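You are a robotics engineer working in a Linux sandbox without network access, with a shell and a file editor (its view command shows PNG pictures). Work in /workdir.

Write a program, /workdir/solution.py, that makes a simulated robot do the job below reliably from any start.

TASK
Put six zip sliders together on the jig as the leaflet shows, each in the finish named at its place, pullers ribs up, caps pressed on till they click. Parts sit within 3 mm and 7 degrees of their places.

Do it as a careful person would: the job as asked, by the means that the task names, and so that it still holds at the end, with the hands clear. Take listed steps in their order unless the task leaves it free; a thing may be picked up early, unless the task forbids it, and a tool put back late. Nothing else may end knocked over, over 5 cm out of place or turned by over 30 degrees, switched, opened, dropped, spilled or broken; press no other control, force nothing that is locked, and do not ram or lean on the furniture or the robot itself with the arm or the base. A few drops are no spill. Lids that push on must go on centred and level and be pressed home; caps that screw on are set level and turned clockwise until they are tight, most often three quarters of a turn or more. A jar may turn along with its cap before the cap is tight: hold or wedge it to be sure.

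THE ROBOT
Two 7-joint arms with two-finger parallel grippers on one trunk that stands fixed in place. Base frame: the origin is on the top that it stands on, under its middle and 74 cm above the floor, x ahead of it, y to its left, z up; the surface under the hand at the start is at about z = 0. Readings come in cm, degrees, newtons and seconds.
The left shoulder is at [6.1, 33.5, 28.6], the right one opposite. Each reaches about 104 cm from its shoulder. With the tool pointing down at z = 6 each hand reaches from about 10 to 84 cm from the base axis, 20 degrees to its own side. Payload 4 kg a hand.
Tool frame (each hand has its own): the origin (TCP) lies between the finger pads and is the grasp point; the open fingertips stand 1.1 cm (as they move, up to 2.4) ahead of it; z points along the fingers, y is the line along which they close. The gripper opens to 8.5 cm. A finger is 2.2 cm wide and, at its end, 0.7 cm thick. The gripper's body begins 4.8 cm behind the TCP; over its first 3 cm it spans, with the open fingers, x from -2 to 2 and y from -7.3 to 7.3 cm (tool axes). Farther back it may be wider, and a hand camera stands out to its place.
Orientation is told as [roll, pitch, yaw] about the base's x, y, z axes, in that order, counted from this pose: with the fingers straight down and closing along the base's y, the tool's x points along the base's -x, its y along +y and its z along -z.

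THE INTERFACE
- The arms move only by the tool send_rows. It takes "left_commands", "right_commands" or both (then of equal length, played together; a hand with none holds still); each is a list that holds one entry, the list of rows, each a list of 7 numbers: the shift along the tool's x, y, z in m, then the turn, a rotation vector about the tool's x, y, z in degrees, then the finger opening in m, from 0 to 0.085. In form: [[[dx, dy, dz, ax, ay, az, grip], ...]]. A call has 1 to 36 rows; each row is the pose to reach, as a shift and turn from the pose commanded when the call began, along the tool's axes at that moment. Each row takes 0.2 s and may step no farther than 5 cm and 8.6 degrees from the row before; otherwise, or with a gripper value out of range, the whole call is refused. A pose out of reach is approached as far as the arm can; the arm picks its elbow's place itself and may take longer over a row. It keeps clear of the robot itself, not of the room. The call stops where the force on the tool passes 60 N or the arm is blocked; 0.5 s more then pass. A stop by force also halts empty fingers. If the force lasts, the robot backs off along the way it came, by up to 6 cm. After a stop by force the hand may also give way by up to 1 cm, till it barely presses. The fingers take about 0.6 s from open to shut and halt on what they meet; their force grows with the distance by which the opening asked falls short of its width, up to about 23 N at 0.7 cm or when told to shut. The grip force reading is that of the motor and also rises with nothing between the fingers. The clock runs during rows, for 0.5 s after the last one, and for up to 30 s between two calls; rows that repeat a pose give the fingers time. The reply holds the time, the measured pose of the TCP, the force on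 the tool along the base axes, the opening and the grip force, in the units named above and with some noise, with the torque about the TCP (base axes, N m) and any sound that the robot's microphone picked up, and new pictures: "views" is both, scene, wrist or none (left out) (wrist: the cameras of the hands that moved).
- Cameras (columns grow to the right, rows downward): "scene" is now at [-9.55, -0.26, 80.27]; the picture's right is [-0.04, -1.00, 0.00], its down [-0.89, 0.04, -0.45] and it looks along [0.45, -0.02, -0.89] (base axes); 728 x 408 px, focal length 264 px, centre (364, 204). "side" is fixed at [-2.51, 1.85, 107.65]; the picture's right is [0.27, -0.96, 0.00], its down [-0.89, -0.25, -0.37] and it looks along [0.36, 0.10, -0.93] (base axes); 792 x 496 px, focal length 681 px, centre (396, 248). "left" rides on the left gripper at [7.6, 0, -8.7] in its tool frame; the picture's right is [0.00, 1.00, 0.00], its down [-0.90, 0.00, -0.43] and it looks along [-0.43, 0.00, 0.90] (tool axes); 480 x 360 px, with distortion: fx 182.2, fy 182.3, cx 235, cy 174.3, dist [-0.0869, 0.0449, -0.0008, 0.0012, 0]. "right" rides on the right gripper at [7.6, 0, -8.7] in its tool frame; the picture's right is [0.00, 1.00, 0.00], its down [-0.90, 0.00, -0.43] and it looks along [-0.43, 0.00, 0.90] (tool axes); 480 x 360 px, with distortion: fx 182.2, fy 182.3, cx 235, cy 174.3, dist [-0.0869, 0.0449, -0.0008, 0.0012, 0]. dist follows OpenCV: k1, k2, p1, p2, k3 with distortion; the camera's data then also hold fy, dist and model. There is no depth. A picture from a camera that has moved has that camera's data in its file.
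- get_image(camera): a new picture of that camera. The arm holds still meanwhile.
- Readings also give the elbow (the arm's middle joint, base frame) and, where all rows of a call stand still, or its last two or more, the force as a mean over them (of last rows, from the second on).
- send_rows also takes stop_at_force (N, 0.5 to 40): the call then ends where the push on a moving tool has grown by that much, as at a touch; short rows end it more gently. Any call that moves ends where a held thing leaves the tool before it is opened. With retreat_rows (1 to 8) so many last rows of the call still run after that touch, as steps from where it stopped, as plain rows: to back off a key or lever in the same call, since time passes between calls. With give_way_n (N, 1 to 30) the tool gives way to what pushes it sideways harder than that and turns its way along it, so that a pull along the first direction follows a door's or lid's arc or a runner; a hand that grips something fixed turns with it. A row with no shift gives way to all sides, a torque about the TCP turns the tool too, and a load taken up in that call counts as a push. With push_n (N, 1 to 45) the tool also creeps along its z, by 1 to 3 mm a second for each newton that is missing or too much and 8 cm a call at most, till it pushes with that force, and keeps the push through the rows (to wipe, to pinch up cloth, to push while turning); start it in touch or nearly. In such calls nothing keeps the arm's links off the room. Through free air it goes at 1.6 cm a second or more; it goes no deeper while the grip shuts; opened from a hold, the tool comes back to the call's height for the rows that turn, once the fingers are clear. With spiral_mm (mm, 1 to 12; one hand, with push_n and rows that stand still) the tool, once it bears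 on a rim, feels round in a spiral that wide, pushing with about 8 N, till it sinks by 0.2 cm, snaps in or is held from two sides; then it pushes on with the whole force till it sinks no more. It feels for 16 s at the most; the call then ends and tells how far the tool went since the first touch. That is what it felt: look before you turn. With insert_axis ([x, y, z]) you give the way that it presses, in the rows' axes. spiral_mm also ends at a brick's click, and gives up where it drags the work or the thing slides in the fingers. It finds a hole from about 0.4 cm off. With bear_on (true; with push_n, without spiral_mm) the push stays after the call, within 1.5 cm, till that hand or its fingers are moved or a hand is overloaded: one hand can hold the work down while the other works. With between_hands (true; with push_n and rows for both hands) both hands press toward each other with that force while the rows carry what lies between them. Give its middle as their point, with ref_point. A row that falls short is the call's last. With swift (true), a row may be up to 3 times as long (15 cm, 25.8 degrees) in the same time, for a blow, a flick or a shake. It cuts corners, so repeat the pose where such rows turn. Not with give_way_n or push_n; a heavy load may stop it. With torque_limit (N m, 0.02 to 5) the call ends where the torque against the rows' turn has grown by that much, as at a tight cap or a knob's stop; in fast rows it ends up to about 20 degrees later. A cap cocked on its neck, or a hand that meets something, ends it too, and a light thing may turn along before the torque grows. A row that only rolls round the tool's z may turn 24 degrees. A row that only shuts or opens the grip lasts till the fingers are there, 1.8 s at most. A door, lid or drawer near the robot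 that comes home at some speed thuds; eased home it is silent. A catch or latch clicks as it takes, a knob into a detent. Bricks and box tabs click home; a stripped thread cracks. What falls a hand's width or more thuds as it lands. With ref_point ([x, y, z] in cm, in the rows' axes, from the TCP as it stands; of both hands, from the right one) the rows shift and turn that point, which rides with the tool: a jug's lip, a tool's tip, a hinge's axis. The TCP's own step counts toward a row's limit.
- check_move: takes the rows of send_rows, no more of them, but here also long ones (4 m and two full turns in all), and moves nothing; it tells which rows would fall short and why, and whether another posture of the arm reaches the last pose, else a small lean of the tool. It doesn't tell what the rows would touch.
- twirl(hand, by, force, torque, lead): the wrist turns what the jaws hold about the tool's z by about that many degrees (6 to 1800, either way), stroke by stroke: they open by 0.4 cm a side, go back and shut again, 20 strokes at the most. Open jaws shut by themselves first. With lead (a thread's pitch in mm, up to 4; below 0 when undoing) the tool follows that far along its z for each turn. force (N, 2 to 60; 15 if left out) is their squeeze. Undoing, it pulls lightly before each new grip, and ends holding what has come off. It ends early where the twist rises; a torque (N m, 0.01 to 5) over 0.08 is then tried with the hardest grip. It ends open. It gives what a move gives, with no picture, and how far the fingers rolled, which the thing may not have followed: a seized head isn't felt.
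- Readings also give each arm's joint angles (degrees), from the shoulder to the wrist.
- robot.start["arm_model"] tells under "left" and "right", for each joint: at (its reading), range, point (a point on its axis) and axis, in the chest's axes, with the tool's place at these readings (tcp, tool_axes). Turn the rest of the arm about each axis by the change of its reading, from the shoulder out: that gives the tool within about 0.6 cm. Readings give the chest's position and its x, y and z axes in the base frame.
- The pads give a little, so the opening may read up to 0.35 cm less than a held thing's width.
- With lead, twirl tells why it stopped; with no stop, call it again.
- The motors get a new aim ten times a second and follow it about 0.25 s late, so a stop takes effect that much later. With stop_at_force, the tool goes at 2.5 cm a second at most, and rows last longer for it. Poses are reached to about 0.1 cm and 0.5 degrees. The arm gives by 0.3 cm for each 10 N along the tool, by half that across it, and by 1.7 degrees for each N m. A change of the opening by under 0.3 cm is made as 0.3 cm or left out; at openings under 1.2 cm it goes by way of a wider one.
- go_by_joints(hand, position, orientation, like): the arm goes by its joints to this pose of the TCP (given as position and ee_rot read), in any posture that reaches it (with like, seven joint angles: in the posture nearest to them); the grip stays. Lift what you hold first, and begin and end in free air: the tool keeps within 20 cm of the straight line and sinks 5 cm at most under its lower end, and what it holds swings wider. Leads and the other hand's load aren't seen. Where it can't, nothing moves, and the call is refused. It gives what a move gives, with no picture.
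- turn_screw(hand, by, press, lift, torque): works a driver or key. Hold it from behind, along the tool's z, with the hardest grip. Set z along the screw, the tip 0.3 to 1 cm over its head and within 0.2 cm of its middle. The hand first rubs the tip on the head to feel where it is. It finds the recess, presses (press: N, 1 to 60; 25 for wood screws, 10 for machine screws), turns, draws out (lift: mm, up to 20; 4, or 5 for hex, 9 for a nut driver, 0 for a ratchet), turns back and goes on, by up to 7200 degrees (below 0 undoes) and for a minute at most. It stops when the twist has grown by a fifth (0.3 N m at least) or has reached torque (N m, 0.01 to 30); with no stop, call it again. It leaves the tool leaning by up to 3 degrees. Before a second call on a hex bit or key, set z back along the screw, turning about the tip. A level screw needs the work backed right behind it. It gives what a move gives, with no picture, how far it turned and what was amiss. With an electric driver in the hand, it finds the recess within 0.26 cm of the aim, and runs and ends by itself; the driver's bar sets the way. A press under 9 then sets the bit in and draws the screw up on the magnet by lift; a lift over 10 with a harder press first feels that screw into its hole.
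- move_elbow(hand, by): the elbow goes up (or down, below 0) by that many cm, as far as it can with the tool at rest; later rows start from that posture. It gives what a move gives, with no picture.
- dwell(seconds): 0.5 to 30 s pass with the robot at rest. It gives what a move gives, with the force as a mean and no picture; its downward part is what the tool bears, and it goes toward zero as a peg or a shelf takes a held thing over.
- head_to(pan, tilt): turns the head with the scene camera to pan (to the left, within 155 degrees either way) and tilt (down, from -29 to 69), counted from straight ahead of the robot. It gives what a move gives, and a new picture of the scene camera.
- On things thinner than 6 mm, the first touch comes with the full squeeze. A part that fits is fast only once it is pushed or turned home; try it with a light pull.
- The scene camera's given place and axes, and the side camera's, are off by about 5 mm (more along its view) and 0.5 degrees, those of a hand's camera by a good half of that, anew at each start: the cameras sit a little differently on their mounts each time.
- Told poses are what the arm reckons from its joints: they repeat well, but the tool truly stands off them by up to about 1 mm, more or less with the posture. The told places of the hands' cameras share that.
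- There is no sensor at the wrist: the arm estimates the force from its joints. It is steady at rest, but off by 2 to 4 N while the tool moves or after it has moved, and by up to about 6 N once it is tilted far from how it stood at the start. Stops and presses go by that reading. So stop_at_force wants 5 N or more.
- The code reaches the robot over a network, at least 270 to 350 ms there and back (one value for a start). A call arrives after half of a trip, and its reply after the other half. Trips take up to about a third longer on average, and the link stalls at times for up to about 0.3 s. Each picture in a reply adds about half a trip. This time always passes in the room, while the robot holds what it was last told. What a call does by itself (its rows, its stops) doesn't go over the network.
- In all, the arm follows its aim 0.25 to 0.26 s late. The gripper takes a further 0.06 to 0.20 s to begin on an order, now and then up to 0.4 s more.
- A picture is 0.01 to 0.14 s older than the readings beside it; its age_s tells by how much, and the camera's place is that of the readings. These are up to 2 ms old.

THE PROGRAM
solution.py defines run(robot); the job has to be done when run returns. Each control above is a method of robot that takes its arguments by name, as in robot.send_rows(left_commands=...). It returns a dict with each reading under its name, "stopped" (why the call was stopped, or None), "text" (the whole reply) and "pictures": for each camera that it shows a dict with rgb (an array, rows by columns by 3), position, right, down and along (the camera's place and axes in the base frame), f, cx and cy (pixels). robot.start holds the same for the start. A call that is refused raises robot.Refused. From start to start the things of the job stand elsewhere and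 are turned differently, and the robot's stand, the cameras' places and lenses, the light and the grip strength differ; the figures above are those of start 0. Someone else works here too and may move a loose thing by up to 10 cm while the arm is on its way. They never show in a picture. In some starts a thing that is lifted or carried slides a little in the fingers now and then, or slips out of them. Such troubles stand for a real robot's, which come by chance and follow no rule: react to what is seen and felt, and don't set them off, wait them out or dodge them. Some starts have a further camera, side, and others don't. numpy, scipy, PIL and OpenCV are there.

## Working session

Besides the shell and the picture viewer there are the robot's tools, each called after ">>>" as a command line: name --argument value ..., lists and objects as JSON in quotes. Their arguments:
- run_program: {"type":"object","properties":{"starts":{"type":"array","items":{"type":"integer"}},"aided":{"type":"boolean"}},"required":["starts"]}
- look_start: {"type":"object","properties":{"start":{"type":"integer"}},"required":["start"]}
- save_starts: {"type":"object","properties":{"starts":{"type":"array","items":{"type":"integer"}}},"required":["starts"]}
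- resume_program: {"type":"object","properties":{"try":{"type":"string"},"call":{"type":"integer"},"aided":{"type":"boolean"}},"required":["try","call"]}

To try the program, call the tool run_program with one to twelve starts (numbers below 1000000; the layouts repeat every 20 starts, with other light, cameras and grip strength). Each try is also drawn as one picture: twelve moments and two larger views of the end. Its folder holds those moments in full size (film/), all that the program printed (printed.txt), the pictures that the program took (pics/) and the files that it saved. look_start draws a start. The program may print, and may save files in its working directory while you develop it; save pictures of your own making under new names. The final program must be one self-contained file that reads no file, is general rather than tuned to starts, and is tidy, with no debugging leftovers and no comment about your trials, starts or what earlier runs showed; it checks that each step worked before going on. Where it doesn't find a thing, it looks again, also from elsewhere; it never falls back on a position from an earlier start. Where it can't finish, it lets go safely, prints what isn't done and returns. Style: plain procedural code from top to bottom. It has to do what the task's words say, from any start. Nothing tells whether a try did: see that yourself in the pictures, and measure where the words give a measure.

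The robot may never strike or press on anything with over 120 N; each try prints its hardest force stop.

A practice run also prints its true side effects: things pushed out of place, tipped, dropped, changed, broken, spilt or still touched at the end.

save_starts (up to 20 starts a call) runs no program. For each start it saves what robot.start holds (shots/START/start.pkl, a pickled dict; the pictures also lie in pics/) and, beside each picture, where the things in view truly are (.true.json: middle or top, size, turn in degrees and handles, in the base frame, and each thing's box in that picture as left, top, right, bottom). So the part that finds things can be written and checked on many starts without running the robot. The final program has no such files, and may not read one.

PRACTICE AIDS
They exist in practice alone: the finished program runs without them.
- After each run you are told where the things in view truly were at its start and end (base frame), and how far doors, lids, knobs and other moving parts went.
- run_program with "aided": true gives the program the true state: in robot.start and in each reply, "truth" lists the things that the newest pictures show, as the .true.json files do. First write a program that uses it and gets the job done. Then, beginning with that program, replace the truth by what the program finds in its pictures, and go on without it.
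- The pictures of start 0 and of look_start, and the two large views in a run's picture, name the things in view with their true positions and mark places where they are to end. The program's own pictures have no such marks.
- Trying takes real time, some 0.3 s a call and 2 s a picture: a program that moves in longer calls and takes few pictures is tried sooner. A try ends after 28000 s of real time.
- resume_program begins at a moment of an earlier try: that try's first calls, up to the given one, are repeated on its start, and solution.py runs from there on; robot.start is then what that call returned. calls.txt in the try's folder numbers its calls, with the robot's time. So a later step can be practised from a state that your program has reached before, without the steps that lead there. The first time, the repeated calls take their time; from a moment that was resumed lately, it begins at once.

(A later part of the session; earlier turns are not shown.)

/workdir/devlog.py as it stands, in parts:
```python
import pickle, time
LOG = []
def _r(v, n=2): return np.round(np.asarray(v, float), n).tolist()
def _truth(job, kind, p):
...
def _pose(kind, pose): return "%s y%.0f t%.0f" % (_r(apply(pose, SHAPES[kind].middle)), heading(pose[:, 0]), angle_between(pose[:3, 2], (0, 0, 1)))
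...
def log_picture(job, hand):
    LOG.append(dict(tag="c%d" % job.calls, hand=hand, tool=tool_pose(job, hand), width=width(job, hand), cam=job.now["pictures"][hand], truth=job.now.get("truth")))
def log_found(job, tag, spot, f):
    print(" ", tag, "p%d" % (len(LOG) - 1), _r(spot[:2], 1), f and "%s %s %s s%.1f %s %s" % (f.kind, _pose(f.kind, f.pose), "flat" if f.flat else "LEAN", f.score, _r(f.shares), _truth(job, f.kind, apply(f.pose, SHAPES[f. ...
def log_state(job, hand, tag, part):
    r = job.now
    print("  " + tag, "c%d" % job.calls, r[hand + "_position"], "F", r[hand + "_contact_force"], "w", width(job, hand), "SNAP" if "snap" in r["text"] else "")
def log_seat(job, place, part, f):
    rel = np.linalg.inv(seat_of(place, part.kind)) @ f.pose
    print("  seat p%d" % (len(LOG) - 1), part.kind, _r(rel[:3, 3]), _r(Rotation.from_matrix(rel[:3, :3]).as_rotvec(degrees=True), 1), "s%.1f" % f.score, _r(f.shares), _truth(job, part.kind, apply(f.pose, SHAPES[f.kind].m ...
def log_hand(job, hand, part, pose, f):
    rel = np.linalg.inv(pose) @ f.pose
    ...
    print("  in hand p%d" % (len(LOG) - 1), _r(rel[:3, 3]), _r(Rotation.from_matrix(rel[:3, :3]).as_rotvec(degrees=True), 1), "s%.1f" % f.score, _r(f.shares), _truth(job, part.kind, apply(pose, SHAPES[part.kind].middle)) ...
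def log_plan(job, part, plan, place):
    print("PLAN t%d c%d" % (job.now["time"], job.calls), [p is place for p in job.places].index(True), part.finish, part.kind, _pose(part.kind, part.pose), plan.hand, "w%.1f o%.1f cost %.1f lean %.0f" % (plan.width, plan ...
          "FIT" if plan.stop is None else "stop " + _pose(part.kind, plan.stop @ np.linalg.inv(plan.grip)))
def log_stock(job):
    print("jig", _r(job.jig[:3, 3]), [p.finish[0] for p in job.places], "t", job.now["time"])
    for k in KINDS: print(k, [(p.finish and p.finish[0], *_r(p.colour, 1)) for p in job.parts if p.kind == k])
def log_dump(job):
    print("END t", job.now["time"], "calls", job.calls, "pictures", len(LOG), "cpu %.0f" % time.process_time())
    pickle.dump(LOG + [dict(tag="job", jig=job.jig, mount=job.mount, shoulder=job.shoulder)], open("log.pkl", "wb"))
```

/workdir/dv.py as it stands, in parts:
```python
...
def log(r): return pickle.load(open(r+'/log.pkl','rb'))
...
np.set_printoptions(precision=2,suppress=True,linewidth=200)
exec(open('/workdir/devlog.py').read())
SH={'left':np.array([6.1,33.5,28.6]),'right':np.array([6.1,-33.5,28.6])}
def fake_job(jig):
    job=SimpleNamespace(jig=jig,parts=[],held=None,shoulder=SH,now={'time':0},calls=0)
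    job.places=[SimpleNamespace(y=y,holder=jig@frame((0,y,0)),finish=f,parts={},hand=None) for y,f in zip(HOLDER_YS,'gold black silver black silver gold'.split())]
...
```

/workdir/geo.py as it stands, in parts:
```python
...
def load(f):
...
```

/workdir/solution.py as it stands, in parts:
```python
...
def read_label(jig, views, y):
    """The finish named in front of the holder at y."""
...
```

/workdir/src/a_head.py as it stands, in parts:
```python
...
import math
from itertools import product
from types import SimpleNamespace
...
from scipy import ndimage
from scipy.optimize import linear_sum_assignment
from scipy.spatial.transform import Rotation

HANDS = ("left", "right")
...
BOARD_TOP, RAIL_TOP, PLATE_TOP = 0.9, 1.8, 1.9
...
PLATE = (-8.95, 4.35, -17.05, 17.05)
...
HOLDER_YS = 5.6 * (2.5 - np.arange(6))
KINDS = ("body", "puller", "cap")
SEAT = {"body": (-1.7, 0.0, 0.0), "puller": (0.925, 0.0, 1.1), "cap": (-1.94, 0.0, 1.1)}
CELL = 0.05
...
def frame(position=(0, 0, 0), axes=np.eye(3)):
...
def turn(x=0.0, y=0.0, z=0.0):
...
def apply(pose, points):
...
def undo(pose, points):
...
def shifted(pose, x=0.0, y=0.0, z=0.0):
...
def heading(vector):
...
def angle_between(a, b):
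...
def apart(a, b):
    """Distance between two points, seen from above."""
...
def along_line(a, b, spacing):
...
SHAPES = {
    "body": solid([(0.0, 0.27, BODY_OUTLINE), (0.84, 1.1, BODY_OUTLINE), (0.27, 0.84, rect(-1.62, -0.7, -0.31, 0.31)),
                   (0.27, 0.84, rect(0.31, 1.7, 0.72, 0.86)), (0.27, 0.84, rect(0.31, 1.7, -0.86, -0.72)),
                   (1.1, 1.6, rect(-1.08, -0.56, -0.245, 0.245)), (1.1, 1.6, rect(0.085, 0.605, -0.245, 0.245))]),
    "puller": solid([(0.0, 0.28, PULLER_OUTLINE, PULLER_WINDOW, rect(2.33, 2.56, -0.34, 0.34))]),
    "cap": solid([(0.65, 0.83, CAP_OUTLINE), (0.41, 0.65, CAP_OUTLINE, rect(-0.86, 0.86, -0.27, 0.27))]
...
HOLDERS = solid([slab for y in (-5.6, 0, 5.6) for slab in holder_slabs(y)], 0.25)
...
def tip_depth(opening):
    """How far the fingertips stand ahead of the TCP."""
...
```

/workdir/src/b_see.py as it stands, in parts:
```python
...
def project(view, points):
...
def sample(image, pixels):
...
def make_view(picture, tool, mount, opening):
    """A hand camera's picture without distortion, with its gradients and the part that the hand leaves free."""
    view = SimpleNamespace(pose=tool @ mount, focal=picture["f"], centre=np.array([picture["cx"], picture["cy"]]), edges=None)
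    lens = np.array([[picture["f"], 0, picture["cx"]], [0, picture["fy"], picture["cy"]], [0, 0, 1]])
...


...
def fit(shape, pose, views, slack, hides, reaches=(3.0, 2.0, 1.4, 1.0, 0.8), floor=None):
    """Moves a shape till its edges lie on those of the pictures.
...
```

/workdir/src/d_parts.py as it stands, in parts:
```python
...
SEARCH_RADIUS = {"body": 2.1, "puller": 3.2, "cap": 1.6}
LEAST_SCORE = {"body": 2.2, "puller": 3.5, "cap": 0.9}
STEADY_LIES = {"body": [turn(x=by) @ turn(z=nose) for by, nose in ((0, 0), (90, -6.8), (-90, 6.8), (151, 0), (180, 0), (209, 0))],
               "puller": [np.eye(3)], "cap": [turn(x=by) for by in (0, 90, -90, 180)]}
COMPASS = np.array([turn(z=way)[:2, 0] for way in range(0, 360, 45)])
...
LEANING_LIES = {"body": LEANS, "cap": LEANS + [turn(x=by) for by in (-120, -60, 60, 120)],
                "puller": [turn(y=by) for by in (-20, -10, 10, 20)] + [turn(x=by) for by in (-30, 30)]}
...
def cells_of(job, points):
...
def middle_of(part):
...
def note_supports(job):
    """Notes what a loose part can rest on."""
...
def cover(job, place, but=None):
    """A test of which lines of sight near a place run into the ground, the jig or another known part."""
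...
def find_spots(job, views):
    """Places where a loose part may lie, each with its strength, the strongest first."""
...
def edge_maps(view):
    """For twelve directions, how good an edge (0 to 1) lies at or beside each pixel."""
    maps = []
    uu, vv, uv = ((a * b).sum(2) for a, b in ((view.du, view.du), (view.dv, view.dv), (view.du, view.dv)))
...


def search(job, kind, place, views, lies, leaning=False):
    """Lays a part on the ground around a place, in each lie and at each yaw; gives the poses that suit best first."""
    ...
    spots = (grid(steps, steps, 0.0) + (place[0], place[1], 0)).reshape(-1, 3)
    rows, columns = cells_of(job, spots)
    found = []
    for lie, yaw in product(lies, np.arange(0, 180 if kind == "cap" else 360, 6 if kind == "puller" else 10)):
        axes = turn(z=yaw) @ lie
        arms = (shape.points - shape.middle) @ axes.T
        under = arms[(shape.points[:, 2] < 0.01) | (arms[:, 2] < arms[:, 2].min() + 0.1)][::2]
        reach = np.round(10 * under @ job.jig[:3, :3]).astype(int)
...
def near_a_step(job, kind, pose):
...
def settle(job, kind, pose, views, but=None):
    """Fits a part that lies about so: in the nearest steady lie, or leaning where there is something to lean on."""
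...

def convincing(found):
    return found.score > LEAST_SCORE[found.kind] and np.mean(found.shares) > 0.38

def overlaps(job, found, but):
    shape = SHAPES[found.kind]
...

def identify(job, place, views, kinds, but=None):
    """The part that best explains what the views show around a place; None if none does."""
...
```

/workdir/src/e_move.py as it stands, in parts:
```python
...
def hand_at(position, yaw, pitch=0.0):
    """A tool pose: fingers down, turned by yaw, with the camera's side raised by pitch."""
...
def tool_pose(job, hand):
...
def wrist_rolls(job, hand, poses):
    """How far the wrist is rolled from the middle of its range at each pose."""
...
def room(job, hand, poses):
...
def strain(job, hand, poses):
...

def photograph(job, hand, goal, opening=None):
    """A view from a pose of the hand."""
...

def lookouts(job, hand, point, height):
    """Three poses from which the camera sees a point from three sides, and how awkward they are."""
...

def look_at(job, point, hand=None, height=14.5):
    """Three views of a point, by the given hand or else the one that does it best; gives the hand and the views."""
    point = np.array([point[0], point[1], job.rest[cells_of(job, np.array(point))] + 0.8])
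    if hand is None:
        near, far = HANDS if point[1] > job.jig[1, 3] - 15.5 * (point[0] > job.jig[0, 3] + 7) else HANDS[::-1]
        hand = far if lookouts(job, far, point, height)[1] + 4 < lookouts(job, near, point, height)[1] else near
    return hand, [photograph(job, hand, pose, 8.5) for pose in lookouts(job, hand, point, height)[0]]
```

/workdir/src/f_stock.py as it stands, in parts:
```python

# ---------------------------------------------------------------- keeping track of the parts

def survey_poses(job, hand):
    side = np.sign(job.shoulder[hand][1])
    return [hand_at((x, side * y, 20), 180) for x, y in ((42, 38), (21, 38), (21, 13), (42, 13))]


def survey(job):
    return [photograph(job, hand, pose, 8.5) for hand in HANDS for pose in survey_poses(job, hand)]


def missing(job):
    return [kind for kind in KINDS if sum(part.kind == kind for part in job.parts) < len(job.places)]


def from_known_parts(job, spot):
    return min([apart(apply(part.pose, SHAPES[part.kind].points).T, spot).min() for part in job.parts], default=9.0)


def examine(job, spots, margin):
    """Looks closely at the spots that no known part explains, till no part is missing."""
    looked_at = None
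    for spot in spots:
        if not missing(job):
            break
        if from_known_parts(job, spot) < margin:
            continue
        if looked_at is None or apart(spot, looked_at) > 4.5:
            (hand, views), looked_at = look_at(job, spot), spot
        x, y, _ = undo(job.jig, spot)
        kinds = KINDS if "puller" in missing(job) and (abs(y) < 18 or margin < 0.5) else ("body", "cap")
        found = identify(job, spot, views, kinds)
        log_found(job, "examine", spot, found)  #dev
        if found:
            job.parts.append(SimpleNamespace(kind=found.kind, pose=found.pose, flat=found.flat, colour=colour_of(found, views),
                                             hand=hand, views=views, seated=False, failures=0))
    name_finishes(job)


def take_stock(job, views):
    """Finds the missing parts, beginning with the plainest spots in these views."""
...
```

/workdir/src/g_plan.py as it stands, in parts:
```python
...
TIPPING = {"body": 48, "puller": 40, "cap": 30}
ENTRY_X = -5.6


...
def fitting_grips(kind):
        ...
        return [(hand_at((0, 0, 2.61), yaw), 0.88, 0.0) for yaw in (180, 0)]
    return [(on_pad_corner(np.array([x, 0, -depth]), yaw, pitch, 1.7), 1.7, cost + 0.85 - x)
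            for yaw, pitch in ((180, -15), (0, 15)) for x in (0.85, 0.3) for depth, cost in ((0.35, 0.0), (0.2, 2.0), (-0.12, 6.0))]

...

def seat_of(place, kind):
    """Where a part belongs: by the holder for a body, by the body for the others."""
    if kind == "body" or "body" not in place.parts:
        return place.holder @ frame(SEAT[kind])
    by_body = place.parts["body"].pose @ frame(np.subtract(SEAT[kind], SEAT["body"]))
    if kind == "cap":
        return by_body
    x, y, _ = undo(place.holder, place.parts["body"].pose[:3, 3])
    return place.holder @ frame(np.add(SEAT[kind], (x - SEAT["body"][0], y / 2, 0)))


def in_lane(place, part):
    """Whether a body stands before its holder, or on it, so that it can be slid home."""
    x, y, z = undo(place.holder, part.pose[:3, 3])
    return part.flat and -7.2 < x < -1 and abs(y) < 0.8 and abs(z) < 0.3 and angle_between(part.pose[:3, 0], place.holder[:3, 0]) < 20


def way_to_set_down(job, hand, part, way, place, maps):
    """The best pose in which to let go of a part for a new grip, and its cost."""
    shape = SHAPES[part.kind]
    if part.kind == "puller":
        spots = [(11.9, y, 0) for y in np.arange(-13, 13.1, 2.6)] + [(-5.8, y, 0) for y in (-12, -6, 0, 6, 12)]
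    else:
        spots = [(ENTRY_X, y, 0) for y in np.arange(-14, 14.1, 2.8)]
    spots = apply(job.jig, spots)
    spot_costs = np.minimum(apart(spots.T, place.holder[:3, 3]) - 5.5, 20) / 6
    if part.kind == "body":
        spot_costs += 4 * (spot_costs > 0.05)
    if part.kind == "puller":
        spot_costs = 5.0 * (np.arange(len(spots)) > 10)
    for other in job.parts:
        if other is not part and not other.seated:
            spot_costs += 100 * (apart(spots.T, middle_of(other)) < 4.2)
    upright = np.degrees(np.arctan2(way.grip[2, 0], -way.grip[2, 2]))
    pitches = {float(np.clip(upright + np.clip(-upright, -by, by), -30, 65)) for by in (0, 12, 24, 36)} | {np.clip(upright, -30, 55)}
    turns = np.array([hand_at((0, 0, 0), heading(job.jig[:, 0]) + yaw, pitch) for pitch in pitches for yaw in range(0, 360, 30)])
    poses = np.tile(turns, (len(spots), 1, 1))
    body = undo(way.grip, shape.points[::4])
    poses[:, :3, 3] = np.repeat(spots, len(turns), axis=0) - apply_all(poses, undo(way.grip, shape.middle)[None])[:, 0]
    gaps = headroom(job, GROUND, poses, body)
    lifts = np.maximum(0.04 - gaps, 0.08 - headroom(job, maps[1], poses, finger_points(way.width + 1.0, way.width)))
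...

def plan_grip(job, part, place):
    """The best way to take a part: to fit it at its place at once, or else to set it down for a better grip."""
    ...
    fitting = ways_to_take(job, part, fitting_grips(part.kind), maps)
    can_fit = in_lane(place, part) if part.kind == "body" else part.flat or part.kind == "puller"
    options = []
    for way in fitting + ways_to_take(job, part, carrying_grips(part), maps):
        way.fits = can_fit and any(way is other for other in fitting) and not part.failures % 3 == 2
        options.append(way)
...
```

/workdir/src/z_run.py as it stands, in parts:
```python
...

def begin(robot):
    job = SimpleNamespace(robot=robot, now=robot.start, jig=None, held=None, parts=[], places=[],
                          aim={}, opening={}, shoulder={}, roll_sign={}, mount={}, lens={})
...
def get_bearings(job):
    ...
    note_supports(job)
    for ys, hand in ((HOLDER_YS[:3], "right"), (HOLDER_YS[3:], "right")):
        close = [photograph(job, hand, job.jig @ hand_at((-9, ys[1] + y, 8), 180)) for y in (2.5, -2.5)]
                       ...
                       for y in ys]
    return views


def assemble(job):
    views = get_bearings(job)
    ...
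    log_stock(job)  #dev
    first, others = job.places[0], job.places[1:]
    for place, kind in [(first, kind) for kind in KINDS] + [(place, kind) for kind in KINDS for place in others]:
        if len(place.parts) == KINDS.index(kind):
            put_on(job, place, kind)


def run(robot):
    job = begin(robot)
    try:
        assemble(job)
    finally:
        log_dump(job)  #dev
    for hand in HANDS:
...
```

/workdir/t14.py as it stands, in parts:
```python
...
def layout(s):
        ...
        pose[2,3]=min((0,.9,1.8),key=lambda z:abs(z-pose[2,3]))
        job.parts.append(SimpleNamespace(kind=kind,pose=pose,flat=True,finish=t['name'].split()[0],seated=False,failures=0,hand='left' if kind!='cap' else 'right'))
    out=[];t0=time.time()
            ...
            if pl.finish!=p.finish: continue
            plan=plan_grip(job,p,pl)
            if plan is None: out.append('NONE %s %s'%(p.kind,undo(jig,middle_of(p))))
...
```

```bash
cd /workdir; cp -r src src_v1; python - <<'E'
import re
def sub(path, old, new, count=1):
    s=open(path).read(); assert s.count(old)>=1, (path, old); open(path,'w').write(s.replace(old,new,count))
def cut(path, start, end=None):
    s=open(path).read(); i=s.index(start); j=s.index(end,i) if end else len(s); return s[i:j]

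sub('src/a_head.py','from itertools import product','from itertools import permutations, product')
sub('src/a_head.py','from scipy.optimize import linear_sum_assignment\n','')
sub('src/a_head.py','''SEAT = {"body": (-1.7, 0.0, 0.0), "puller": (0.925, 0.0, 1.1), "cap": (-1.94, 0.0, 1.1)}''',
 '''SEAT = {"body": (-1.75, 0.0, 0.0), "puller": (0.875, 0.0, 1.1), "cap": (-1.99, 0.0, 1.1)}
LANE_X, RACK_X = -5.6, 11.9''')
sub('src/b_see.py',', edges=None)',')')

p='src/d_parts.py'
sub(p,'LEAST_SCORE = {"body": 2.2, "puller": 3.5, "cap": 0.9}','SURE_SCORE = {"body": 3.6, "puller": 5.2, "cap": 1.65}')
sub(p,cut(p,'def convincing','def overlaps'),'''def finish_of(found, views):
    """A part's finish, by how yellow and how bright it looks."""
    shape = SHAPES[found.kind]
    cells = shape.low + (np.argwhere(shape.filled[::3, ::3, ::3]) * 3 + 0.5) * CELL
    points = apply(found.pose, shape.middle + 0.75 * (cells - shape.middle))
    looks = []
    for view in views:
        pixels = project(view, points)
        pixels = pixels[sample(view.free, pixels) > 0.9]
        if len(pixels) > 10:
            colours = np.log(sample(view.rgb, pixels) + 4.0)
            looks.append((np.median(colours[:, 0] - colours[:, 2]),
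                          np.percentile(colours.mean(1), 30) - np.log(np.median(view.image[view.free > 0, 0]) + 4.0)))
    yellow, bright = np.mean(looks, axis=0) if looks else (0, 0)
    found.colour = yellow, bright  #dev
    return "gold" if yellow > 0.62 else "silver" if bright > -0.42 else "black"


def rated(found, views):
    """Notes a fit's finish, and how sure it is that a part is there: from 1 on there is little doubt."""
    found.finish = finish_of(found, views)
    found.trust = min(found.score / SURE_SCORE[found.kind] / (0.65 if found.finish == "black" else 1), (np.mean(found.shares) - 0.25) / 0.14)
    return found


''')
sub(p,cut(p,'def identify'),'''def seat_of(place, kind):
    """Where a part belongs: by the holder for a body, by the body for the others."""
    if kind == "body":
        return place.holder @ frame(SEAT[kind])
    body = place.parts["body"].pose
    x, y, _ = undo(place.holder, apply(body, np.subtract(SEAT["cap"], SEAT["body"])))
    if kind == "cap":
        return frame(apply(place.holder, (x, y, SEAT["cap"][2])), body[:3, :3])
    return place.holder @ frame((x, y, 0), turn(z=heading((4.9, -y)))) @ frame(np.subtract(SEAT[kind], (SEAT["cap"][0], 0, 0)))


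def fit_at_seat(job, place, kind, views, but):
    """The best fit for a part at or near its seat."""
    seat = seat_of(place, kind)
    hides = cover(job, seat[:3, 3], but)
    if kind == "body":
        starts, slack = [(x, 0, 0) for x in (0, -0.4, -0.8, -1.3, -1.8, -2.3)], (0.3, 0.2, 0.001, 0.001, 0.001, 3)
    else:
        starts, slack = [(0, 0, 0), (0, 0, 0.5), (0.35, 0, 0.4), (-0.35, 0, 0.4), (0, 0.4, 0.3), (0, -0.4, 0.3)], (0.3, 0.3, 0.2, 2, 3, 5)
    found = max((fit(SHAPES[kind], seat @ frame(start), views, slack, hides) for start in starts), key=lambda found: found.score)
    found.kind, found.score, found.flat = kind, found.score / len(views), angle_between(found.pose[:3, 2], (0, 0, 1)) < 8
    log_seat(job, place, found)  #dev
    return rated(found, views)


def identify(job, spot, views, kinds, but=None):
    """The part that best explains what the views show around a spot; None if none does."""
    def fits_for(kind, lies, count, leaning=False):
        poses = search(job, kind, spot, views, lies, leaning)[:count]
        return [rated(settle(job, kind, pose, views, but), views) for pose in poses]

    def best_of(fits):
        return max((found for found in fits if found.trust > 0.6 and not overlaps(job, found, but)), key=lambda found: found.score, default=None)

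    fits = [found for kind in kinds for found in fits_for(kind, STEADY_LIES[kind][:1], 4)]
    fits += [fit_at_seat(job, place, kind, views, but) for place in job.places for kind in kinds
             if len(place.parts) == KINDS.index(kind) and apart(seat_of(place, kind)[:3, 3], spot) < 2.5]
    best = best_of(fits)
    if best and best.flat and np.mean(best.shares) > 0.56:
        kinds = [best.kind] if best.kind == "cap" or (best.kind == "body" and near_a_step(job, "body", best.pose)) else []
    for kind in kinds:
        fits += [found for lie in STEADY_LIES[kind][1:] for found in fits_for(kind, [lie], 2)]
        fits += fits_for(kind, LEANING_LIES[kind], 8, True)
    return best_of(fits)
''')
sub(p,'''    """For twelve directions, how good an edge (0 to 1) lies at or beside each pixel."""
    maps = []''','''    """For twelve directions, how good an edge (0 to 1) lies at or beside each pixel."""
    maps = []''')
sub(p,'''    rows, columns = cells_of(job, spots)
    found = []
''','''    rows, columns = cells_of(job, spots)
    for view in views:
        if not hasattr(view, "edges"):
            view.edges = edge_maps(view)
    found = []
''')

p='src/e_move.py'
sub(p,cut(p,'def photograph','def lookouts'),'''def photograph(job, hand, goal=None, opening=None):
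    """A view from a pose of the hand, or from where it is."""
    if goal is None or not travel(job, hand, goal, opening, hold=3, views="wrist"):
        move(job, hand, hold=2, views="wrist")
    log_picture(job, hand)  #dev
    return make_view(job.now["pictures"][hand], tool_pose(job, hand), job.mount[hand], width(job, hand))


''')
sub(p,cut(p,'def look_at'),'''def look_at(job, point, hand=None, height=14.5):
    """Three views of a point, by the given hand or else the one that does it best."""
    point = np.array([point[0], point[1], job.rest[cells_of(job, np.array(point))] + 0.8])
    if hand is None:
        hand = HANDS[int(point[1] < job.jig[1, 3] - 15.5 * (point[0] > job.jig[0, 3] + 7))]
    other = HANDS[hand == "left"]
    if lookouts(job, other, point, height)[1] + 4 < lookouts(job, hand, point, height)[1]:
        hand = other
    job.look = SimpleNamespace(point=point, hand=hand, views=[photograph(job, hand, pose, 8.5) for pose in lookouts(job, hand, point, height)[0]])
    return job.look.views
''')

open('src/f_stock.py','w').write('''

# ---------------------------------------------------------------- keeping track of the parts

def survey_poses(job, hand):
    side = np.sign(job.shoulder[hand][1])
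    return [hand_at((x, side * y, 20), 180) for x, y in ((42, 38), (21, 38), (21, 13), (42, 13))]


def survey(job):
    return [photograph(job, hand, pose, 8.5) for hand in HANDS for pose in survey_poses(job, hand)]


def missing(job):
    """The kinds and finishes of which too few parts are known."""
    finishes = [place.finish for place in job.places]
    return {(kind, finish) for kind in KINDS for finish in finishes
            if sum(part.kind == kind and part.finish == finish for part in job.parts) < finishes.count(finish)}


def from_known_parts(job, spot):
    return min([apart(apply(part.pose, SHAPES[part.kind].points).T, spot).min() for part in job.parts], default=9.0)


def add_part(job, found, hand):
    """Notes a part that was found, unless it is one that has proved false before."""
    if not overlaps(job, found, None) and all(apart(middle_of(found), middle_of(other)) > 0.8 for other in job.false):
        job.parts.append(SimpleNamespace(kind=found.kind, finish=found.finish, pose=found.pose, flat=found.flat, hand=hand,
                                         seated=False, confirmed=False, failures=0, misses=0))


def examine(job, spots, margin):
    """Looks closely at the spots that no known part explains, till no part is missing; gives the doubtful finds."""
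    looked_at, doubts = None, []
    for spot in spots:
        if not missing(job):
            break
        if from_known_parts(job, spot) < margin:
            continue
        if looked_at is None or apart(spot, looked_at) > 4.5:
            views, looked_at = look_at(job, spot), spot
        pullers = any(kind == "puller" for kind, _ in missing(job)) and (abs(undo(job.jig, spot)[1]) < 18 or margin < 0.5)
        kinds = KINDS if pullers else ("body", "cap")
        found = identify(job, spot, views, kinds)
        if found and found.trust < 1.6 and apart(middle_of(found), spot) > 0.8:
            found = max(found, identify(job, middle_of(found), views, kinds) or found, key=lambda found: found.score)
        log_found(job, "examine", spot, found)  #dev
        if found and found.trust >= 1:
            add_part(job, found, job.look.hand)
        elif found:
            doubts.append(found)
    return doubts


def take_stock(job, views, doubts=()):
    """Finds the missing parts, beginning with the plainest spots in these views; doubtful finds are the last resort."""
    spots = find_spots(job, views)
    plain = sorted((spot for strength, spot in spots if strength > 0.012), key=lambda spot: -spot[1])
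    doubts = [*doubts, *examine(job, plain, 0.9), *examine(job, [spot for _, spot in spots[:60]], 0.35)]
    for found in sorted(doubts, key=lambda found: -found.trust):
        if (found.kind, found.finish) in missing(job):
            add_part(job, found, None)


def forget(job, part):
    job.parts = [other for other in job.parts if other is not part]


def lose(job, part, spot):
    """Gives up a part's known pose and looks for it: around a spot, then everywhere."""
    forget(job, part)
    print("lost", part.finish, part.kind, np.round(spot, 1).tolist())  #dev
    if not missing(job):
        return
    spots = [(strength * (1.2 - apart(near, spot) / 13), near) for strength, near in find_spots(job, look_at(job, spot, height=23))]
    plain = [near for strength, near in sorted(spots, key=lambda pair: -pair[0]) if strength > 0.005][:10]
    ring = [spot + (x, y, 0) for x, y in [(0, 0), *2.8 * COMPASS]]
    x, y, _ = undo(job.jig, spot)
    doubts = examine(job, ring + plain if abs(x) < 7 and abs(y) < 18 else plain + ring, 0.0 if abs(x) < 7 and abs(y) < 18 else 0.45)
    if missing(job):
        take_stock(job, survey(job), doubts)


def look_again(job, part, hand=None, views=None):
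    """Measures afresh how a loose part lies; gives False if it isn't there any more."""
    views = views or look_at(job, middle_of(part), hand)
    found = identify(job, middle_of(part), views, [part.kind], part)
    log_found(job, "again", middle_of(part), found)  #dev
    if not found or (found.finish != part.finish and found.trust < 1.3):
        lose(job, part, middle_of(part))
        return False
    part.finish, part.pose, part.flat, part.hand, job.fresh = found.finish, found.pose, found.flat, job.look.hand, part
    return True
''')

p='src/g_plan.py'
sub(p,'ENTRY_X = -5.6\n','')
sub(p,'ENTRY_X','LANE_X')
sub(p,'(11.9, y, 0)','(RACK_X, y, 0)')
sub(p,cut(p,'def seat_of','def in_lane'),'')
sub(p,'''    return [(on_pad_corner(np.array([x, 0, -depth]), yaw, pitch, 1.7), 1.7, cost + 0.85 - x)
            for yaw, pitch in ((180, -15), (0, 15)) for x in (0.85, 0.3) for depth, cost in ((0.35, 0.0), (0.2, 2.0), (-0.12, 6.0))]''',
'''    return [(hand_at((0, 0, 0.12 + tip_depth(1.7)), yaw), 1.7, 6.0) for yaw in (180, 0)] + [
        (on_pad_corner(np.array([x, 0, -depth]), yaw, pitch, 1.7), 1.7, cost + 0.85 - x)
        for yaw, pitch in ((180, -15), (0, 15)) for x in (0.85, 0.3) for depth, cost in ((0.35, 0.0), (0.2, 2.0), (0.0, 4.0))]''')
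sub(p,'def plan_grip(job, part, place):','def plan_grip(job, part, place, may_fit=True):')
sub(p,'''    can_fit = in_lane(place, part) if part.kind == "body" else part.flat or part.kind == "puller"
''','''    may_fit &= in_lane(place, part) if part.kind == "body" else part.flat or part.kind == "puller"
''')
sub(p,'way.fits = can_fit and any(way is other for other in fitting) and not part.failures % 3 == 2','way.fits = may_fit and any(way is other for other in fitting)')
E
cat > src/h_work.py <<'E'


# ---------------------------------------------------------------- taking, carrying and setting down

CARRY_GAP = 0.7


def holds(job, plan):
    return plan.width - 0.4 < width(job, plan.hand) < plan.width + 0.35


def held_pose(job, hand):
    return tool_pose(job, hand) @ np.linalg.inv(job.held.grip)


def lower(job, hand, goal, force=10):
    """Brings a hand the last stretch to a pose, with a halt on the way that corrects its aim."""
    return (move(job, hand, [goal @ frame((0, 0, -0.9))], hold=1, stop_at_force=force)
            and move(job, hand, [goal], hold=1, step=0.5, stop_at_force=force))


def let_go(job, hand, opening):
    """Opens the fingers and draws them away."""
    if job.held is not None:
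        job.held.pose = held_pose(job, hand)
    move(job, hand, opening=opening, hold=3, touching=True)
    job.held = None
    move(job, hand, [job.aim[hand] @ frame((0, 0, -2.5))], step=1.0)


def take(job, part, plan):
    """Shuts a hand on a part, after a last look at it; gives False if it doesn't hold it."""
    hand, shape, middle, job.fresh = plan.hand, SHAPES[part.kind], middle_of(part), None
    view = photograph(job, hand, plan.pose @ frame((0, 0, -3.5)), plan.opening)
    check = fit(shape, part.pose, [view], (0.3, 0.3, 0.02, 0.001, 0.001, 5), cover(job, middle, part))
    moved = np.abs(apply(check.pose, shape.points) - apply(part.pose, shape.points)).max()
    print("  check", round(moved, 2), np.round(check.shares, 2))  #dev
    if (moved > 0.3 or check.shares[0] < 0.33) and not part.confirmed:
        part.confirmed = look_again(job, part, hand) and apart(middle_of(part), middle) < 0.3
        return False
    part.confirmed = False
    if lower(job, hand, plan.pose):
        if part.kind == "puller" and plan.grip[2, 3] > tip_depth(plan.width) and abs(plan.grip[0, 2]) < 0.01:
            move(job, hand, [shifted(plan.pose, z=-0.45)], step=0.2, touching=True)
        move(job, hand, opening=0.0, hold=4, touching=True)
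        x, _, z = undo(plan.pose, tool_pose(job, hand)[:3, 3])
        part.grip = plan.grip @ frame((x, 0, z))
        log_state(job, hand, "shut", part)  #dev
        if holds(job, plan):
            job.held = part
            return True
    part.failures, part.misses = part.failures + 1, part.misses + 1
    let_go(job, hand, plan.opening)
    look_again(job, part, hand)
    return False


def ways_across(job, start, end):
    """Lists of stops between two points: first those that keep off the holders and are short."""
    (_, first, _), (_, last, _) = undo(job.jig, [start, end])
    stops = [(LANE_X, last), (LANE_X, first), (RACK_X, last)] + [(x, y) for x in (LANE_X, 9.0) for y in (-19.5, 19.5)]
    stops = [apply(job.jig, (x, y, start[2] - PLATE_TOP)) for x, y in stops]

    def cost(way):
        corners = [start, *way, (end[0], end[1], start[2])]
        x, y, _ = undo(job.jig, np.vstack([along_line(np.array(a), np.array(b), 0.5) for a, b in zip(corners, corners[1:])])).T
        return len(x) + 10 * ((x > -4.6) & (x < 8) & (np.abs(y) < 17)).sum()

    return sorted((way for count in range(4) for way in permutations(stops, count)), key=cost)


def skim(job, plan, goal):
    """Poses that take the held part to above a goal, low and over level ground, where a slip does least harm."""
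    hand, part, at = plan.hand, job.held, job.aim[plan.hand]
    middle = undo(part.grip, SHAPES[part.kind].middle)
    start, end = apply(at, middle), apply(goal, middle)
    points = np.vstack([undo(part.grip, SHAPES[part.kind].points[::3]), finger_points(plan.width + 0.35, plan.width)])
    height = cv2.dilate(obstacles(job, part)[1], np.ones((5, 5)))
    need = min(0.8, *room(job, hand, np.array([at, goal]))) - 0.3
    for way in ways_across(job, start, end)[:25]:
        for turning_leg in np.argsort(-np.linalg.norm(np.diff([start, *way, end], axis=0), axis=1)):
            axes = [(at if leg < turning_leg else goal)[:3, :3] for leg in range(len(way))]
            poses = np.array([at] + path(job, hand, [frame(stop - turned @ middle, turned) for stop, turned in zip(way, axes)] + [goal], 1.8))
            poses[:, 2, 3] = ndimage.maximum_filter1d(poses[:, 2, 3] + CARRY_GAP - headroom(job, height, poses, points), 3)
            if room(job, hand, poses).min() > need:
                return list(poses)
    return route(job, hand, goal)[:-1]


def carry(job, plan, goal):
    """Carries the held part to a pose of the hand; looks for the part and gives False if it was lost on the way."""
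    hand, part = plan.hand, job.held
    if move(job, hand, [shifted(job.aim[hand], z=0.8)], step=0.4, touching=True) and holds(job, plan):
        move(job, hand, skim(job, plan, goal) + [goal], hold=1)
    return still_held(job, plan, part)


def still_held(job, plan, part):
    """Whether the hand still holds a part; if not, the part is looked for."""
    if not holds(job, plan):
        part.pose, job.held = held_pose(job, plan.hand), None
        move(job, plan.hand, [shifted(job.aim[plan.hand], z=2.5)])
        lose(job, part, middle_of(part))
    return job.held is part


def set_down(job, part, plan):
    """Stands the held part where it can be gripped better, and looks at how it lies."""
    hand = plan.hand
    if carry(job, plan, shifted(plan.stop, z=0.9)):
        move(job, hand, [plan.stop], hold=1, step=0.5, stop_at_force=8)
        log_state(job, hand, "set down", part)  #dev
        let_go(job, hand, plan.width + 1.0)
        look_again(job, part, hand)


# ---------------------------------------------------------------- assembling

def off_seat(place, part):
    """How far a part is from its seat: along the holder, across it, upward, and in degrees."""
    seat = seat_of(place, part.kind)
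    ends = np.array([(0.0, 0, 0)] if part.kind == "cap" else [(-1.5, 0, 0), (1.5, 0, 0)])
    x, y, z = np.abs(undo(seat, apply(part.pose, SHAPES[part.kind].middle + ends)) - SHAPES[part.kind].middle - ends).max(0)
    turned = angle_between(part.pose[:3, 0], seat[:3, 0])
    return np.array([x, y, z, max(min(turned, 180 - turned) if part.kind == "cap" else turned, angle_between(part.pose[:3, 2], seat[:3, 2]))])


def sits_well(place, part, leeway=0.0):
    """Whether a body or a puller lies at its seat, truly enough for the next part to go on."""
    limits = np.array((0.17, 0.17, 0.1, 4) if part.kind == "body" else (0.12, 0.14, 0.2, 4))
    return (off_seat(place, part) < limits + min(leeway + 0.03 * part.failures, 0.11)).all()


def seat_part(job, place, part):
    part.seated, place.parts[part.kind] = True, part
    note_supports(job)


def measure_place(job, place):
    """Measures a holder and the parts on it in the latest views; a part that has left its seat counts as loose again."""
    views, offset = job.look.views, float(np.clip(place.y, HOLDER_YS[-2], HOLDER_YS[1]))
    found = fit(HOLDERS, job.jig @ frame((0, offset, 0)), views, (0.3, 0.3, 0.001, 0.001, 0.001, 0.001), cover(job, place.holder[:3, 3]))
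    place.holder, place.hand = found.pose @ frame((0, place.y - offset, 0)), job.look.hand
    print("  holder", np.round(undo(job.jig, place.holder[:3, 3]) - (0, place.y, 0), 2), np.round(found.shares, 2))  #dev
    well = True
    for kind, part in list(place.parts.items()):
        if well:
            found = fit_at_seat(job, place, kind, views, part)
            part.pose = found.pose
            well = np.mean(found.shares) > 0.27 and sits_well(place, part, 0.05)
        if not well:
            part.seated, part.failures = False, part.failures + 1
            del place.parts[kind]
    note_supports(job)
    return well


def slide_body(job, part, plan, place):
    """Slides the held body along the plate onto its holder's tongue, up to the stop."""
    hand, way = plan.hand, place.holder[:3, 0]
    home = seat_of(place, "body") @ part.grip
    home[2, 3] = job.aim[hand][2, 3] - 0.08
    left = (home[:3, 3] - job.aim[hand][:3, 3]) @ way
    move(job, hand, [shifted(home, *(-way * left))], hold=1, step=0.4, touching=True)
    log_state(job, hand, "lined up", part)  #dev
    move(job, hand, [shifted(home, *(way * 0.22))], hold=2, step=0.4, touching=True, stop_at_force=16)
    short = (home[:3, 3] - tool_pose(job, hand)[:3, 3]) @ way
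    log_state(job, hand, "slid short %.2f" % short, part)  #dev
    back = left - short if short > 0.5 else 0.0
    move(job, hand, [shifted(tool_pose(job, hand), *(-way * back))], hold=1, step=0.4, touching=True)
    let_go(job, hand, 3.0)
    return True


def hover(job, part, plan, goal):
    """Carries the held part to a pose and notes how it sits in the fingers by then; gives False if it was lost."""
    if not carry(job, plan, goal @ part.grip):
        return False
    view = photograph(job, plan.hand)
    if not still_held(job, plan, part):
        return False
    shape, pose = SHAPES[part.kind], held_pose(job, plan.hand)
    fits = [fit(shape, pose @ frame((x, 0, z)), [view], (0.3, 0.02, 0.03, 0.001, 4, 0.3), nothing)
            for x, z in ((0, 0), (0.35, 0), (-0.35, 0))]
    found = max(fits, key=lambda found: found.score)
    log_hand(job, plan.hand, part, pose, found)  #dev
    if found.shares[0] > 0.4:
        part.grip = frame((-undo(pose, apply(found.pose, shape.middle))[0], 0, 0)) @ part.grip
    return True


def lay_puller(job, part, plan, place):
    """Lays the held puller with its crossbar between the body's lugs and its tail in the holder's cradle."""
    hand, seat = plan.hand, seat_of(place, "puller")
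    if not hover(job, part, plan, shifted(seat, z=1.3)):
        return False
    goal = shifted(seat @ part.grip, z=0.04)
    move(job, hand, [shifted(goal, z=0.7)], hold=1, step=0.5)
    move(job, hand, [goal], hold=1, step=0.3, touching=True, stop_at_force=8)
    log_state(job, hand, "laid", part)  #dev
    let_go(job, hand, 2.8)
    return True


def set_cap(job, part, plan, place):
    """Sets the held cap over the body's lugs, as far down as it goes with a light push."""
    hand, seat = plan.hand, seat_of(place, "cap")
    if not hover(job, part, plan, seat @ frame((LANE_X - SEAT["cap"][0], 0, 0.3))):
        return False
    goal = seat @ part.grip
    move(job, hand, [shifted(job.aim[hand], z=0.7), shifted(goal, z=1.0), shifted(goal, z=0.75)], hold=1, step=1.0)
    if not still_held(job, plan, part):
        return False
    move(job, hand, [shifted(goal, z=0.65)], hold=1)
    log_state(job, hand, "over %s" % np.round(tool_pose(job, hand)[:3, 3] - goal[:3, 3], 2), part)  #dev
    move(job, hand, [shifted(goal, z=0.05)], hold=2, step=0.2, touching=True)
    log_state(job, hand, "set %.2f" % (tool_pose(job, hand)[2, 3] - goal[2, 3]), part)  #dev
    move(job, hand, [shifted(tool_pose(job, hand), z=0.03)], touching=True)
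    let_go(job, hand, 2.2)
    return True


def press_cap(job, part, place, hand):
    """Presses a cap that stands at its seat with the shut fingertips, ever harder; gives whether it clicked."""
    tops = np.array([seat_of(place, "cap") @ hand_at((0, 0, 0.83 + tip_depth(0.0)), yaw) for yaw in (0, 180)])
    near = tops[:, :3, 0] @ job.aim[hand][:3, 0] > 0
    top = tops[np.argmin(strain(job, hand, tops) - 50 * near)]
    if apart(job.aim[hand][:3, 3], top[:3, 3]) > 1.5:
        travel(job, hand, shifted(top, z=2.5))
    move(job, hand, [shifted(top, z=1.5)], opening=0.0, hold=4)
    clicked = False
    for depth in (0.3, 0.7, 0.95, 1.2, 1.5):
        moved = move(job, hand, [shifted(top, z=-depth)], hold=2, step=0.3, touching=True)
        clicked, height = "snap" in job.now["text"], tool_pose(job, hand)[2, 3] - top[2, 3]
        log_state(job, hand, "press %.2f: %.2f" % (depth, height), None)  #dev
        if clicked or not moved or not -0.25 < height < 0.75:
            break
    move(job, hand, [shifted(top, z=2.5)], step=1.0)
    if clicked:
        part.pose = seat_of(place, "cap")
        seat_part(job, place, part)
    return clicked


def fit_on(job, part, plan, place):
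    """Takes a part, fits it at its place and checks the outcome."""
    hand = plan.hand
    if part.kind != "body" and place.hand != hand:
        look_at(job, seat_of(place, "body")[:3, 3], hand)
    if (part.kind == "body" or place.hand != hand) and not measure_place(job, place):
        return
    if not take(job, part, plan) or not {"body": slide_body, "puller": lay_puller, "cap": set_cap}[part.kind](job, part, plan, place):
        return
    if part.kind == "cap" and press_cap(job, part, place, hand):
        return
    views = look_at(job, place.holder[:3, 3] + (-1, 0, 0), hand)
    found = fit_at_seat(job, place, part.kind, views, part)
    if part.kind != "cap":
        part.pose, part.flat, part.hand = found.pose, found.flat, hand
        if np.mean(found.shares) > 0.33 and measure_place(job, place) and sits_well(place, part):
            seat_part(job, place, part)
            return
    part.failures, place.hand = part.failures + 1, None
    look_again(job, part, hand, views)


def on_the_plate(job, part):
    x, y, _ = undo(job.jig, middle_of(part))
    return PLATE[0] < x < PLATE[1] + 1 and abs(y) < PLATE[3]


def in_the_way(place, kind, part):
    """Whether a loose part lies where the hand and its load pass to fit a part of this kind."""
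    x, y, _ = undo(place.holder, apply(part.pose, SHAPES[part.kind].points)).T
    return ((x > (-7.8 if kind == "body" else -3.4)) & (x < 4) & (np.abs(y) < (2.2 if kind != "cap" else 1.2))).any()


def work_on(job, place, kind):
    """Does the next thing that it takes to get a part of the right finish onto its place."""
    loose = [part for part in job.parts if not part.seated]
    wanted = [part for part in loose if part.kind == kind and part.finish == place.finish]
    if not wanted:
        take_stock(job, survey(job))
        place.tries[kind] += 6
        return
    plans = [(plan_grip(job, part, place, part.failures % 3 != 2), part) for part in wanted]
    plan, part = min(plans, key=lambda pair: (pair[0].cost if pair[0] else 200) + 4 * pair[1].failures - 30 * on_the_plate(job, pair[1])
                     + apart(middle_of(pair[1]), place.holder[:3, 3]) / 8)
    log_plan(job, part, plan, place)  #dev
    if kind != "cap" and job.fresh is part and sits_well(place, part):
        seat_part(job, place, part)
    elif kind == "cap" and part.failures % 2 == 0 and (off_seat(place, part) < (0.2, 0.2, 0.7, 20)).all():
        if not press_cap(job, part, place, part.hand or plan.hand):
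            part.failures += 1
            look_again(job, part, part.hand)
    elif part.misses > 3:
        job.false.append(part)
        lose(job, part, middle_of(part))
    elif plan is None:
        part.failures += 1
        look_again(job, part)
    elif plan.stop is not None:
        if take(job, part, plan):
            set_down(job, part, plan)
    elif kind == "body" and (job.fresh is not part or part.hand != plan.hand):
        look_again(job, part, plan.hand)
    else:
        fit_on(job, part, plan, place)
E
python - <<'E'
def sub(path, old, new, count=1):
    s=open(path).read(); assert s.count(old)>=1, (path, old); open(path,'w').write(s.replace(old,new,count))
def cut(path, start, end=None):
    s=open(path).read(); i=s.index(start); j=s.index(end,i) if end else len(s); return s[i:j]
p='/workdir/src/z_run.py'
sub(p,'held=None, parts=[], places=[],','held=None, fresh=None, look=None, parts=[], false=[], places=[],')
sub(p,cut(p,'    for ys, hand in','    return views\n\n\ndef assemble'),'''    for ys in (HOLDER_YS[:3], HOLDER_YS[3:]):
        close = [photograph(job, "right", job.jig @ hand_at((-9, ys[1] + y, 8), 180)) for y in (2.5, -2.5)]
        job.places += [SimpleNamespace(y=y, holder=job.jig @ frame((0, y, 0)), finish=read_label(job.jig, close, y),
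                                       parts={}, tries=dict.fromkeys(KINDS, 0), hand=None) for y in ys]
''')
sub(p,cut(p,'    first, others =','def run'),'''    first, others = job.places[0], job.places[1:]
    steps = [(first, kind) for kind in KINDS] + [(place, kind) for kind in KINDS for place in others]
    while True:
        todo = [(place, kind) for place, kind in steps if len(place.parts) == KINDS.index(kind) and place.tries[kind] < MOST_TRIES]
        if not todo:
            return
        place, kind = todo[0]
        place.tries[kind] += 1
        work_on(job, place, kind)


''')
sub(p,'def begin(robot):','MOST_TRIES = 20\n\n\ndef begin(robot):')
p='/workdir/devlog.py'
sub(p,cut(p,'def log_found','def log_state'),'''def log_found(job, tag, spot, f):
    print(" ", tag, "p%d" % (len(LOG) - 1), _r(spot[:2], 1), f and "%s %s %s %s s%.1f tr%.1f %s %s %s" % (f.finish, f.kind, _pose(f.kind, f.pose), "flat" if f.flat else "LEAN", f.score, f.trust, _r(f.shares), _r(f.colour, 1), _truth(job, f.kind, apply(f.pose, SHAPES[f.kind].middle))))
''')
sub(p,cut(p,'def log_seat','def log_hand'),'''def log_seat(job, place, f):
    rel = np.linalg.inv(seat_of(place, f.kind)) @ f.pose
    print("  seat p%d" % (len(LOG) - 1), f.kind, _r(rel[:3, 3]), _r(Rotation.from_matrix(rel[:3, :3]).as_rotvec(degrees=True), 1), "s%.1f" % f.score, _r(f.shares), _truth(job, f.kind, apply(f.pose, SHAPES[f.kind].middle)))
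''')
sub(p,cut(p,'def log_plan','def log_dump'),'''def log_plan(job, part, plan, place):
    job.mark = job.calls
    LOG.append(dict(tag="state", call=job.calls, state=pickle.dumps({k: v for k, v in vars(job).items() if k not in ("robot", "now", "look", "lens", "rest", "fresh")}))) if False else STATES.append((job.calls, pickle.dumps({k: v for k, v in vars(job).items() if k not in ("robot", "now", "look", "lens", "rest", "fresh")})))
    print("PLAN t%d c%d" % (job.now["time"], job.calls), [p is place for p in job.places].index(True), part.finish, part.kind, _pose(part.kind, part.pose), plan and "%s w%.1f o%.1f cost %.1f lean %.0f %s" % (plan.hand, plan.width, plan.opening, plan.cost, angle_between(plan.pose[:3, 2], (0, 0, -1)),
          "FIT" if plan.stop is None else "stop " + _pose(part.kind, plan.stop @ np.linalg.inv(plan.grip))))
def log_stock(job):
    print("jig", _r(job.jig[:3, 3]), [p.finish[0] for p in job.places], "t", job.now["time"], "missing", missing(job), len(job.parts))
''')
sub(p,'LOG = []','LOG, STATES = [], []')
sub(p,'''    LOG.append(dict(tag="state", call=job.calls, state=pickle.dumps({k: v for k, v in vars(job).items() if k not in ("robot", "now", "look", "lens", "rest", "fresh")}))) if False else STATES''','    STATES')
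sub(p,'shoulder=job.shoulder)]','shoulder=job.shoulder, states=STATES)]')
sub(p,'''"cpu %.0f" % time.process_time())''','''"cpu %.0f" % time.process_time(), "MB", __import__("resource").getrusage(0).ru_maxrss // 1000)''')
sub('/workdir/dv.py','job=SimpleNamespace(jig=jig,parts=[],','job=SimpleNamespace(jig=jig,parts=[],false=[],')
E
python build.py; python -m pyflakes solution.py 2>&1 | head; sed -i 's/seated=False,failures=0,/seated=False,failures=0,misses=0,/; s/plan=plan_grip(job,p,pl)/pl.parts={"body":SimpleNamespace(pose=seat_of(pl,"body"))}; plan=plan_grip(job,p,pl)/' t14.py; python t14.py "[1,6]"
```

```text
1521 lines
python3.13: No module named pyflakes
1 3 b5:14r NONE cap [-12.8  -33.    -1.48] NONE cap [-12.8  -33.    -1.48] c2:11r c4:11r
6 3 b1:13l b3:13l NONE cap [-16.4  -30.5   -1.48] NONE cap [-16.4  -30.5   -1.48] c2:15r c4:15r
```

```bash
cd /workdir; cat > t16.py <<'E'
import sys; sys.argv=['', '[]']
from t14 import *
def make(s):
    jig,T=layout(s); job=fake_job(jig)
    for t in T:
        if t['tilt']>3: continue
        kind=t['name'].split()[-1]; ax=turn(z=t['yaw']+90); pose=frame(np.array(t['centre'])-ax@SHAPES[kind].middle,ax)
        pose[2,3]=min((0,.9,1.8),key=lambda z:abs(z-pose[2,3]))
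        job.parts.append(SimpleNamespace(kind=kind,pose=pose,flat=True,finish=t['name'].split()[0],seated=False,failures=0,misses=0,hand='left' if kind!='cap' else 'right'))
    return job
if __name__=='__main__':
  for s,w in((1,(-12.8,-33)),(6,(-16.4,-30.5))):
    job=make(s); p=min(job.parts,key=lambda p:apart(undo(job.jig,middle_of(p)),w))
    print(job.jig[:3,3],middle_of(p),heading(p.pose[:,0]))
    W=ways_to_take(job,p,carrying_grips(p),obstacles(job,p)); P=np.array([w.pose for w in W]); print(len(W))
    for hand in HANDS:
        r=room(job,hand,P); ro=wrist_rolls(job,hand,P); reach=np.linalg.norm(P[:, :3, 3] - 31 * P[:, :3, 2] - job.shoulder[hand], axis=1)
        seen=set()
        for i in np.argsort(-r):
            k=tuple(np.round(P[i,:3,:3],1).ravel())
            if k in seen: continue
            seen.add(k)
            if len(seen)<7: print(hand,r[i].round(1),ro[i].round(),reach[i].round(1),P[i,:3,2],P[i,:3,0],W[i].width)
E
python t16.py; python - <<'E'
import pickle,numpy as np
np.set_printoptions(precision=2,suppress=True,linewidth=200)
s=pickle.load(open('/workdir/shots/1/start.pkl','rb'))
for h in('left','right'):
    a=s['arm_model'][h]
    for k in a: print(h,k,a[k])
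E
```

```text
[27.8 -1.5  1.9] [ 15.   -34.5    0.41] 66.99999999999999
2
left -5.3 -30.0 69.5 [ 0.  0. -1.] [-0.39 -0.92  0.  ] 0.88
left -5.3 150.0 69.5 [ 0.  0. -1.] [0.39 0.92 0.  ] 0.88
right -14.9 -101.0 10.1 [ 0.  0. -1.] [-0.39 -0.92  0.  ] 0.88
right -14.9 79.0 10.1 [ 0.  0. -1.] [0.39 0.92 0.  ] 0.88
[32.8 -6.5  1.9] [ 16.4  -37.     0.41] -23.000000000000004
80
left -6.2 -32.0 70.7 [ 0.  0. -1.] [-0.39 -0.92  0.  ] 2.06
left -6.2 148.0 70.7 [ 0.  0. -1.] [0.39 0.92 0.  ] 2.06
left -6.3 137.0 54.7 [-0.25 -0.59 -0.77] [ 0.3   0.71 -0.64] 2.06
left -6.3 -43.0 54.7 [-0.25 -0.59 -0.77] [-0.3  -0.71  0.64] 2.06
left -6.4 -34.0 66.3 [-0.07 -0.16 -0.98] [-0.38 -0.91  0.17] 2.06
left -6.4 146.0 66.3 [-0.07 -0.16 -0.98] [ 0.38  0.91 -0.17] 2.06
right -0.9 27.0 24.1 [-0.25 -0.59 -0.77] [ 0.3   0.71 -0.64] 2.06
right -0.9 -153.0 24.1 [-0.25 -0.59 -0.77] [-0.3  -0.71  0.64] 2.06
right -2.3 -29.0 22.7 [ 0.25  0.59 -0.77] [-0.3  -0.71 -0.64] 2.06
right -2.3 151.0 22.7 [ 0.25  0.59 -0.77] [0.3  0.71 0.64] 2.06
right -4.8 -147.0 20.2 [-0.2  -0.46 -0.87] [-0.34 -0.8   0.5 ] 2.06
right -4.8 33.0 20.2 [-0.2  -0.46 -0.87] [ 0.34  0.8  -0.5 ] 2.06
left at [-51.78, 28.91, -75.67, 100.89, 29.27, 73.49, 149.0]
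left range [[-175.0, 175.0], [-126.0, 126.0], [-175.0, 175.0], [2.0, 145.0], [-175.0, 175.0], [-117.0, 117.0], [-175.0, 175.0]]
left point [[6.0, 33.0, -12.83], [5.58, 33.33, 0.0], [11.37, 41.72, 18.42], [17.45, 49.19, 37.13], [34.39, 38.38, 31.54], [43.09, 33.14, 28.54], [43.11, 33.12, 11.79]]
left axis [[0.0, 0.0, -1.0], [-0.7856, 0.6187, 0.0], [0.2991, 0.3798, 0.8754], [0.3303, 0.8194, -0.4685], [0.8225, -0.4933, -0.2829], [0.5145, 0.8575, 0.0006], [0.0015, -0.0002, -1.0]]
left slides [False, False, False, False, False, False, False]
left tcp [43.13, 33.12, -2.41]
left tool_axes [[-1.0, -0.0006, -0.0015], [-0.0006, 1.0, -0.0002], [0.0015, -0.0002, -1.0]]
right at [19.79, 26.87, -22.15, 82.0, 10.25, 73.11, 137.25]
right range [[-175.0, 175.0], [-126.0, 126.0], [-175.0, 175.0], [2.0, 145.0], [-175.0, 175.0], [-117.0, 117.0], [-175.0, 175.0]]
right point [[6.0, -33.0, -12.83], [6.18, -33.51, 0.0], [15.35, -30.89, 18.77], [23.89, -27.18, 37.64], [38.13, -13.16, 31.7], [45.56, -6.26, 28.62], [45.55, -6.25, 11.88]]
right axis [[0.0, 0.0, 1.0], [-0.3386, 0.9409, 0.0], [-0.4253, -0.1531, -0.892], [-0.6301, 0.7576, 0.1704], [-0.7026, -0.6497, 0.2904], [-0.6789, 0.7342, 0.0001], [0.0, -0.0002, 1.0]]
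right slides [False, False, False, False, False, False, False]
right tcp [45.55, -6.25, -2.33]
right tool_axes [[-1.0, -0.0001, 0.0], [-0.0001, 1.0, 0.0002], [0.0, 0.0002, -1.0]]
```

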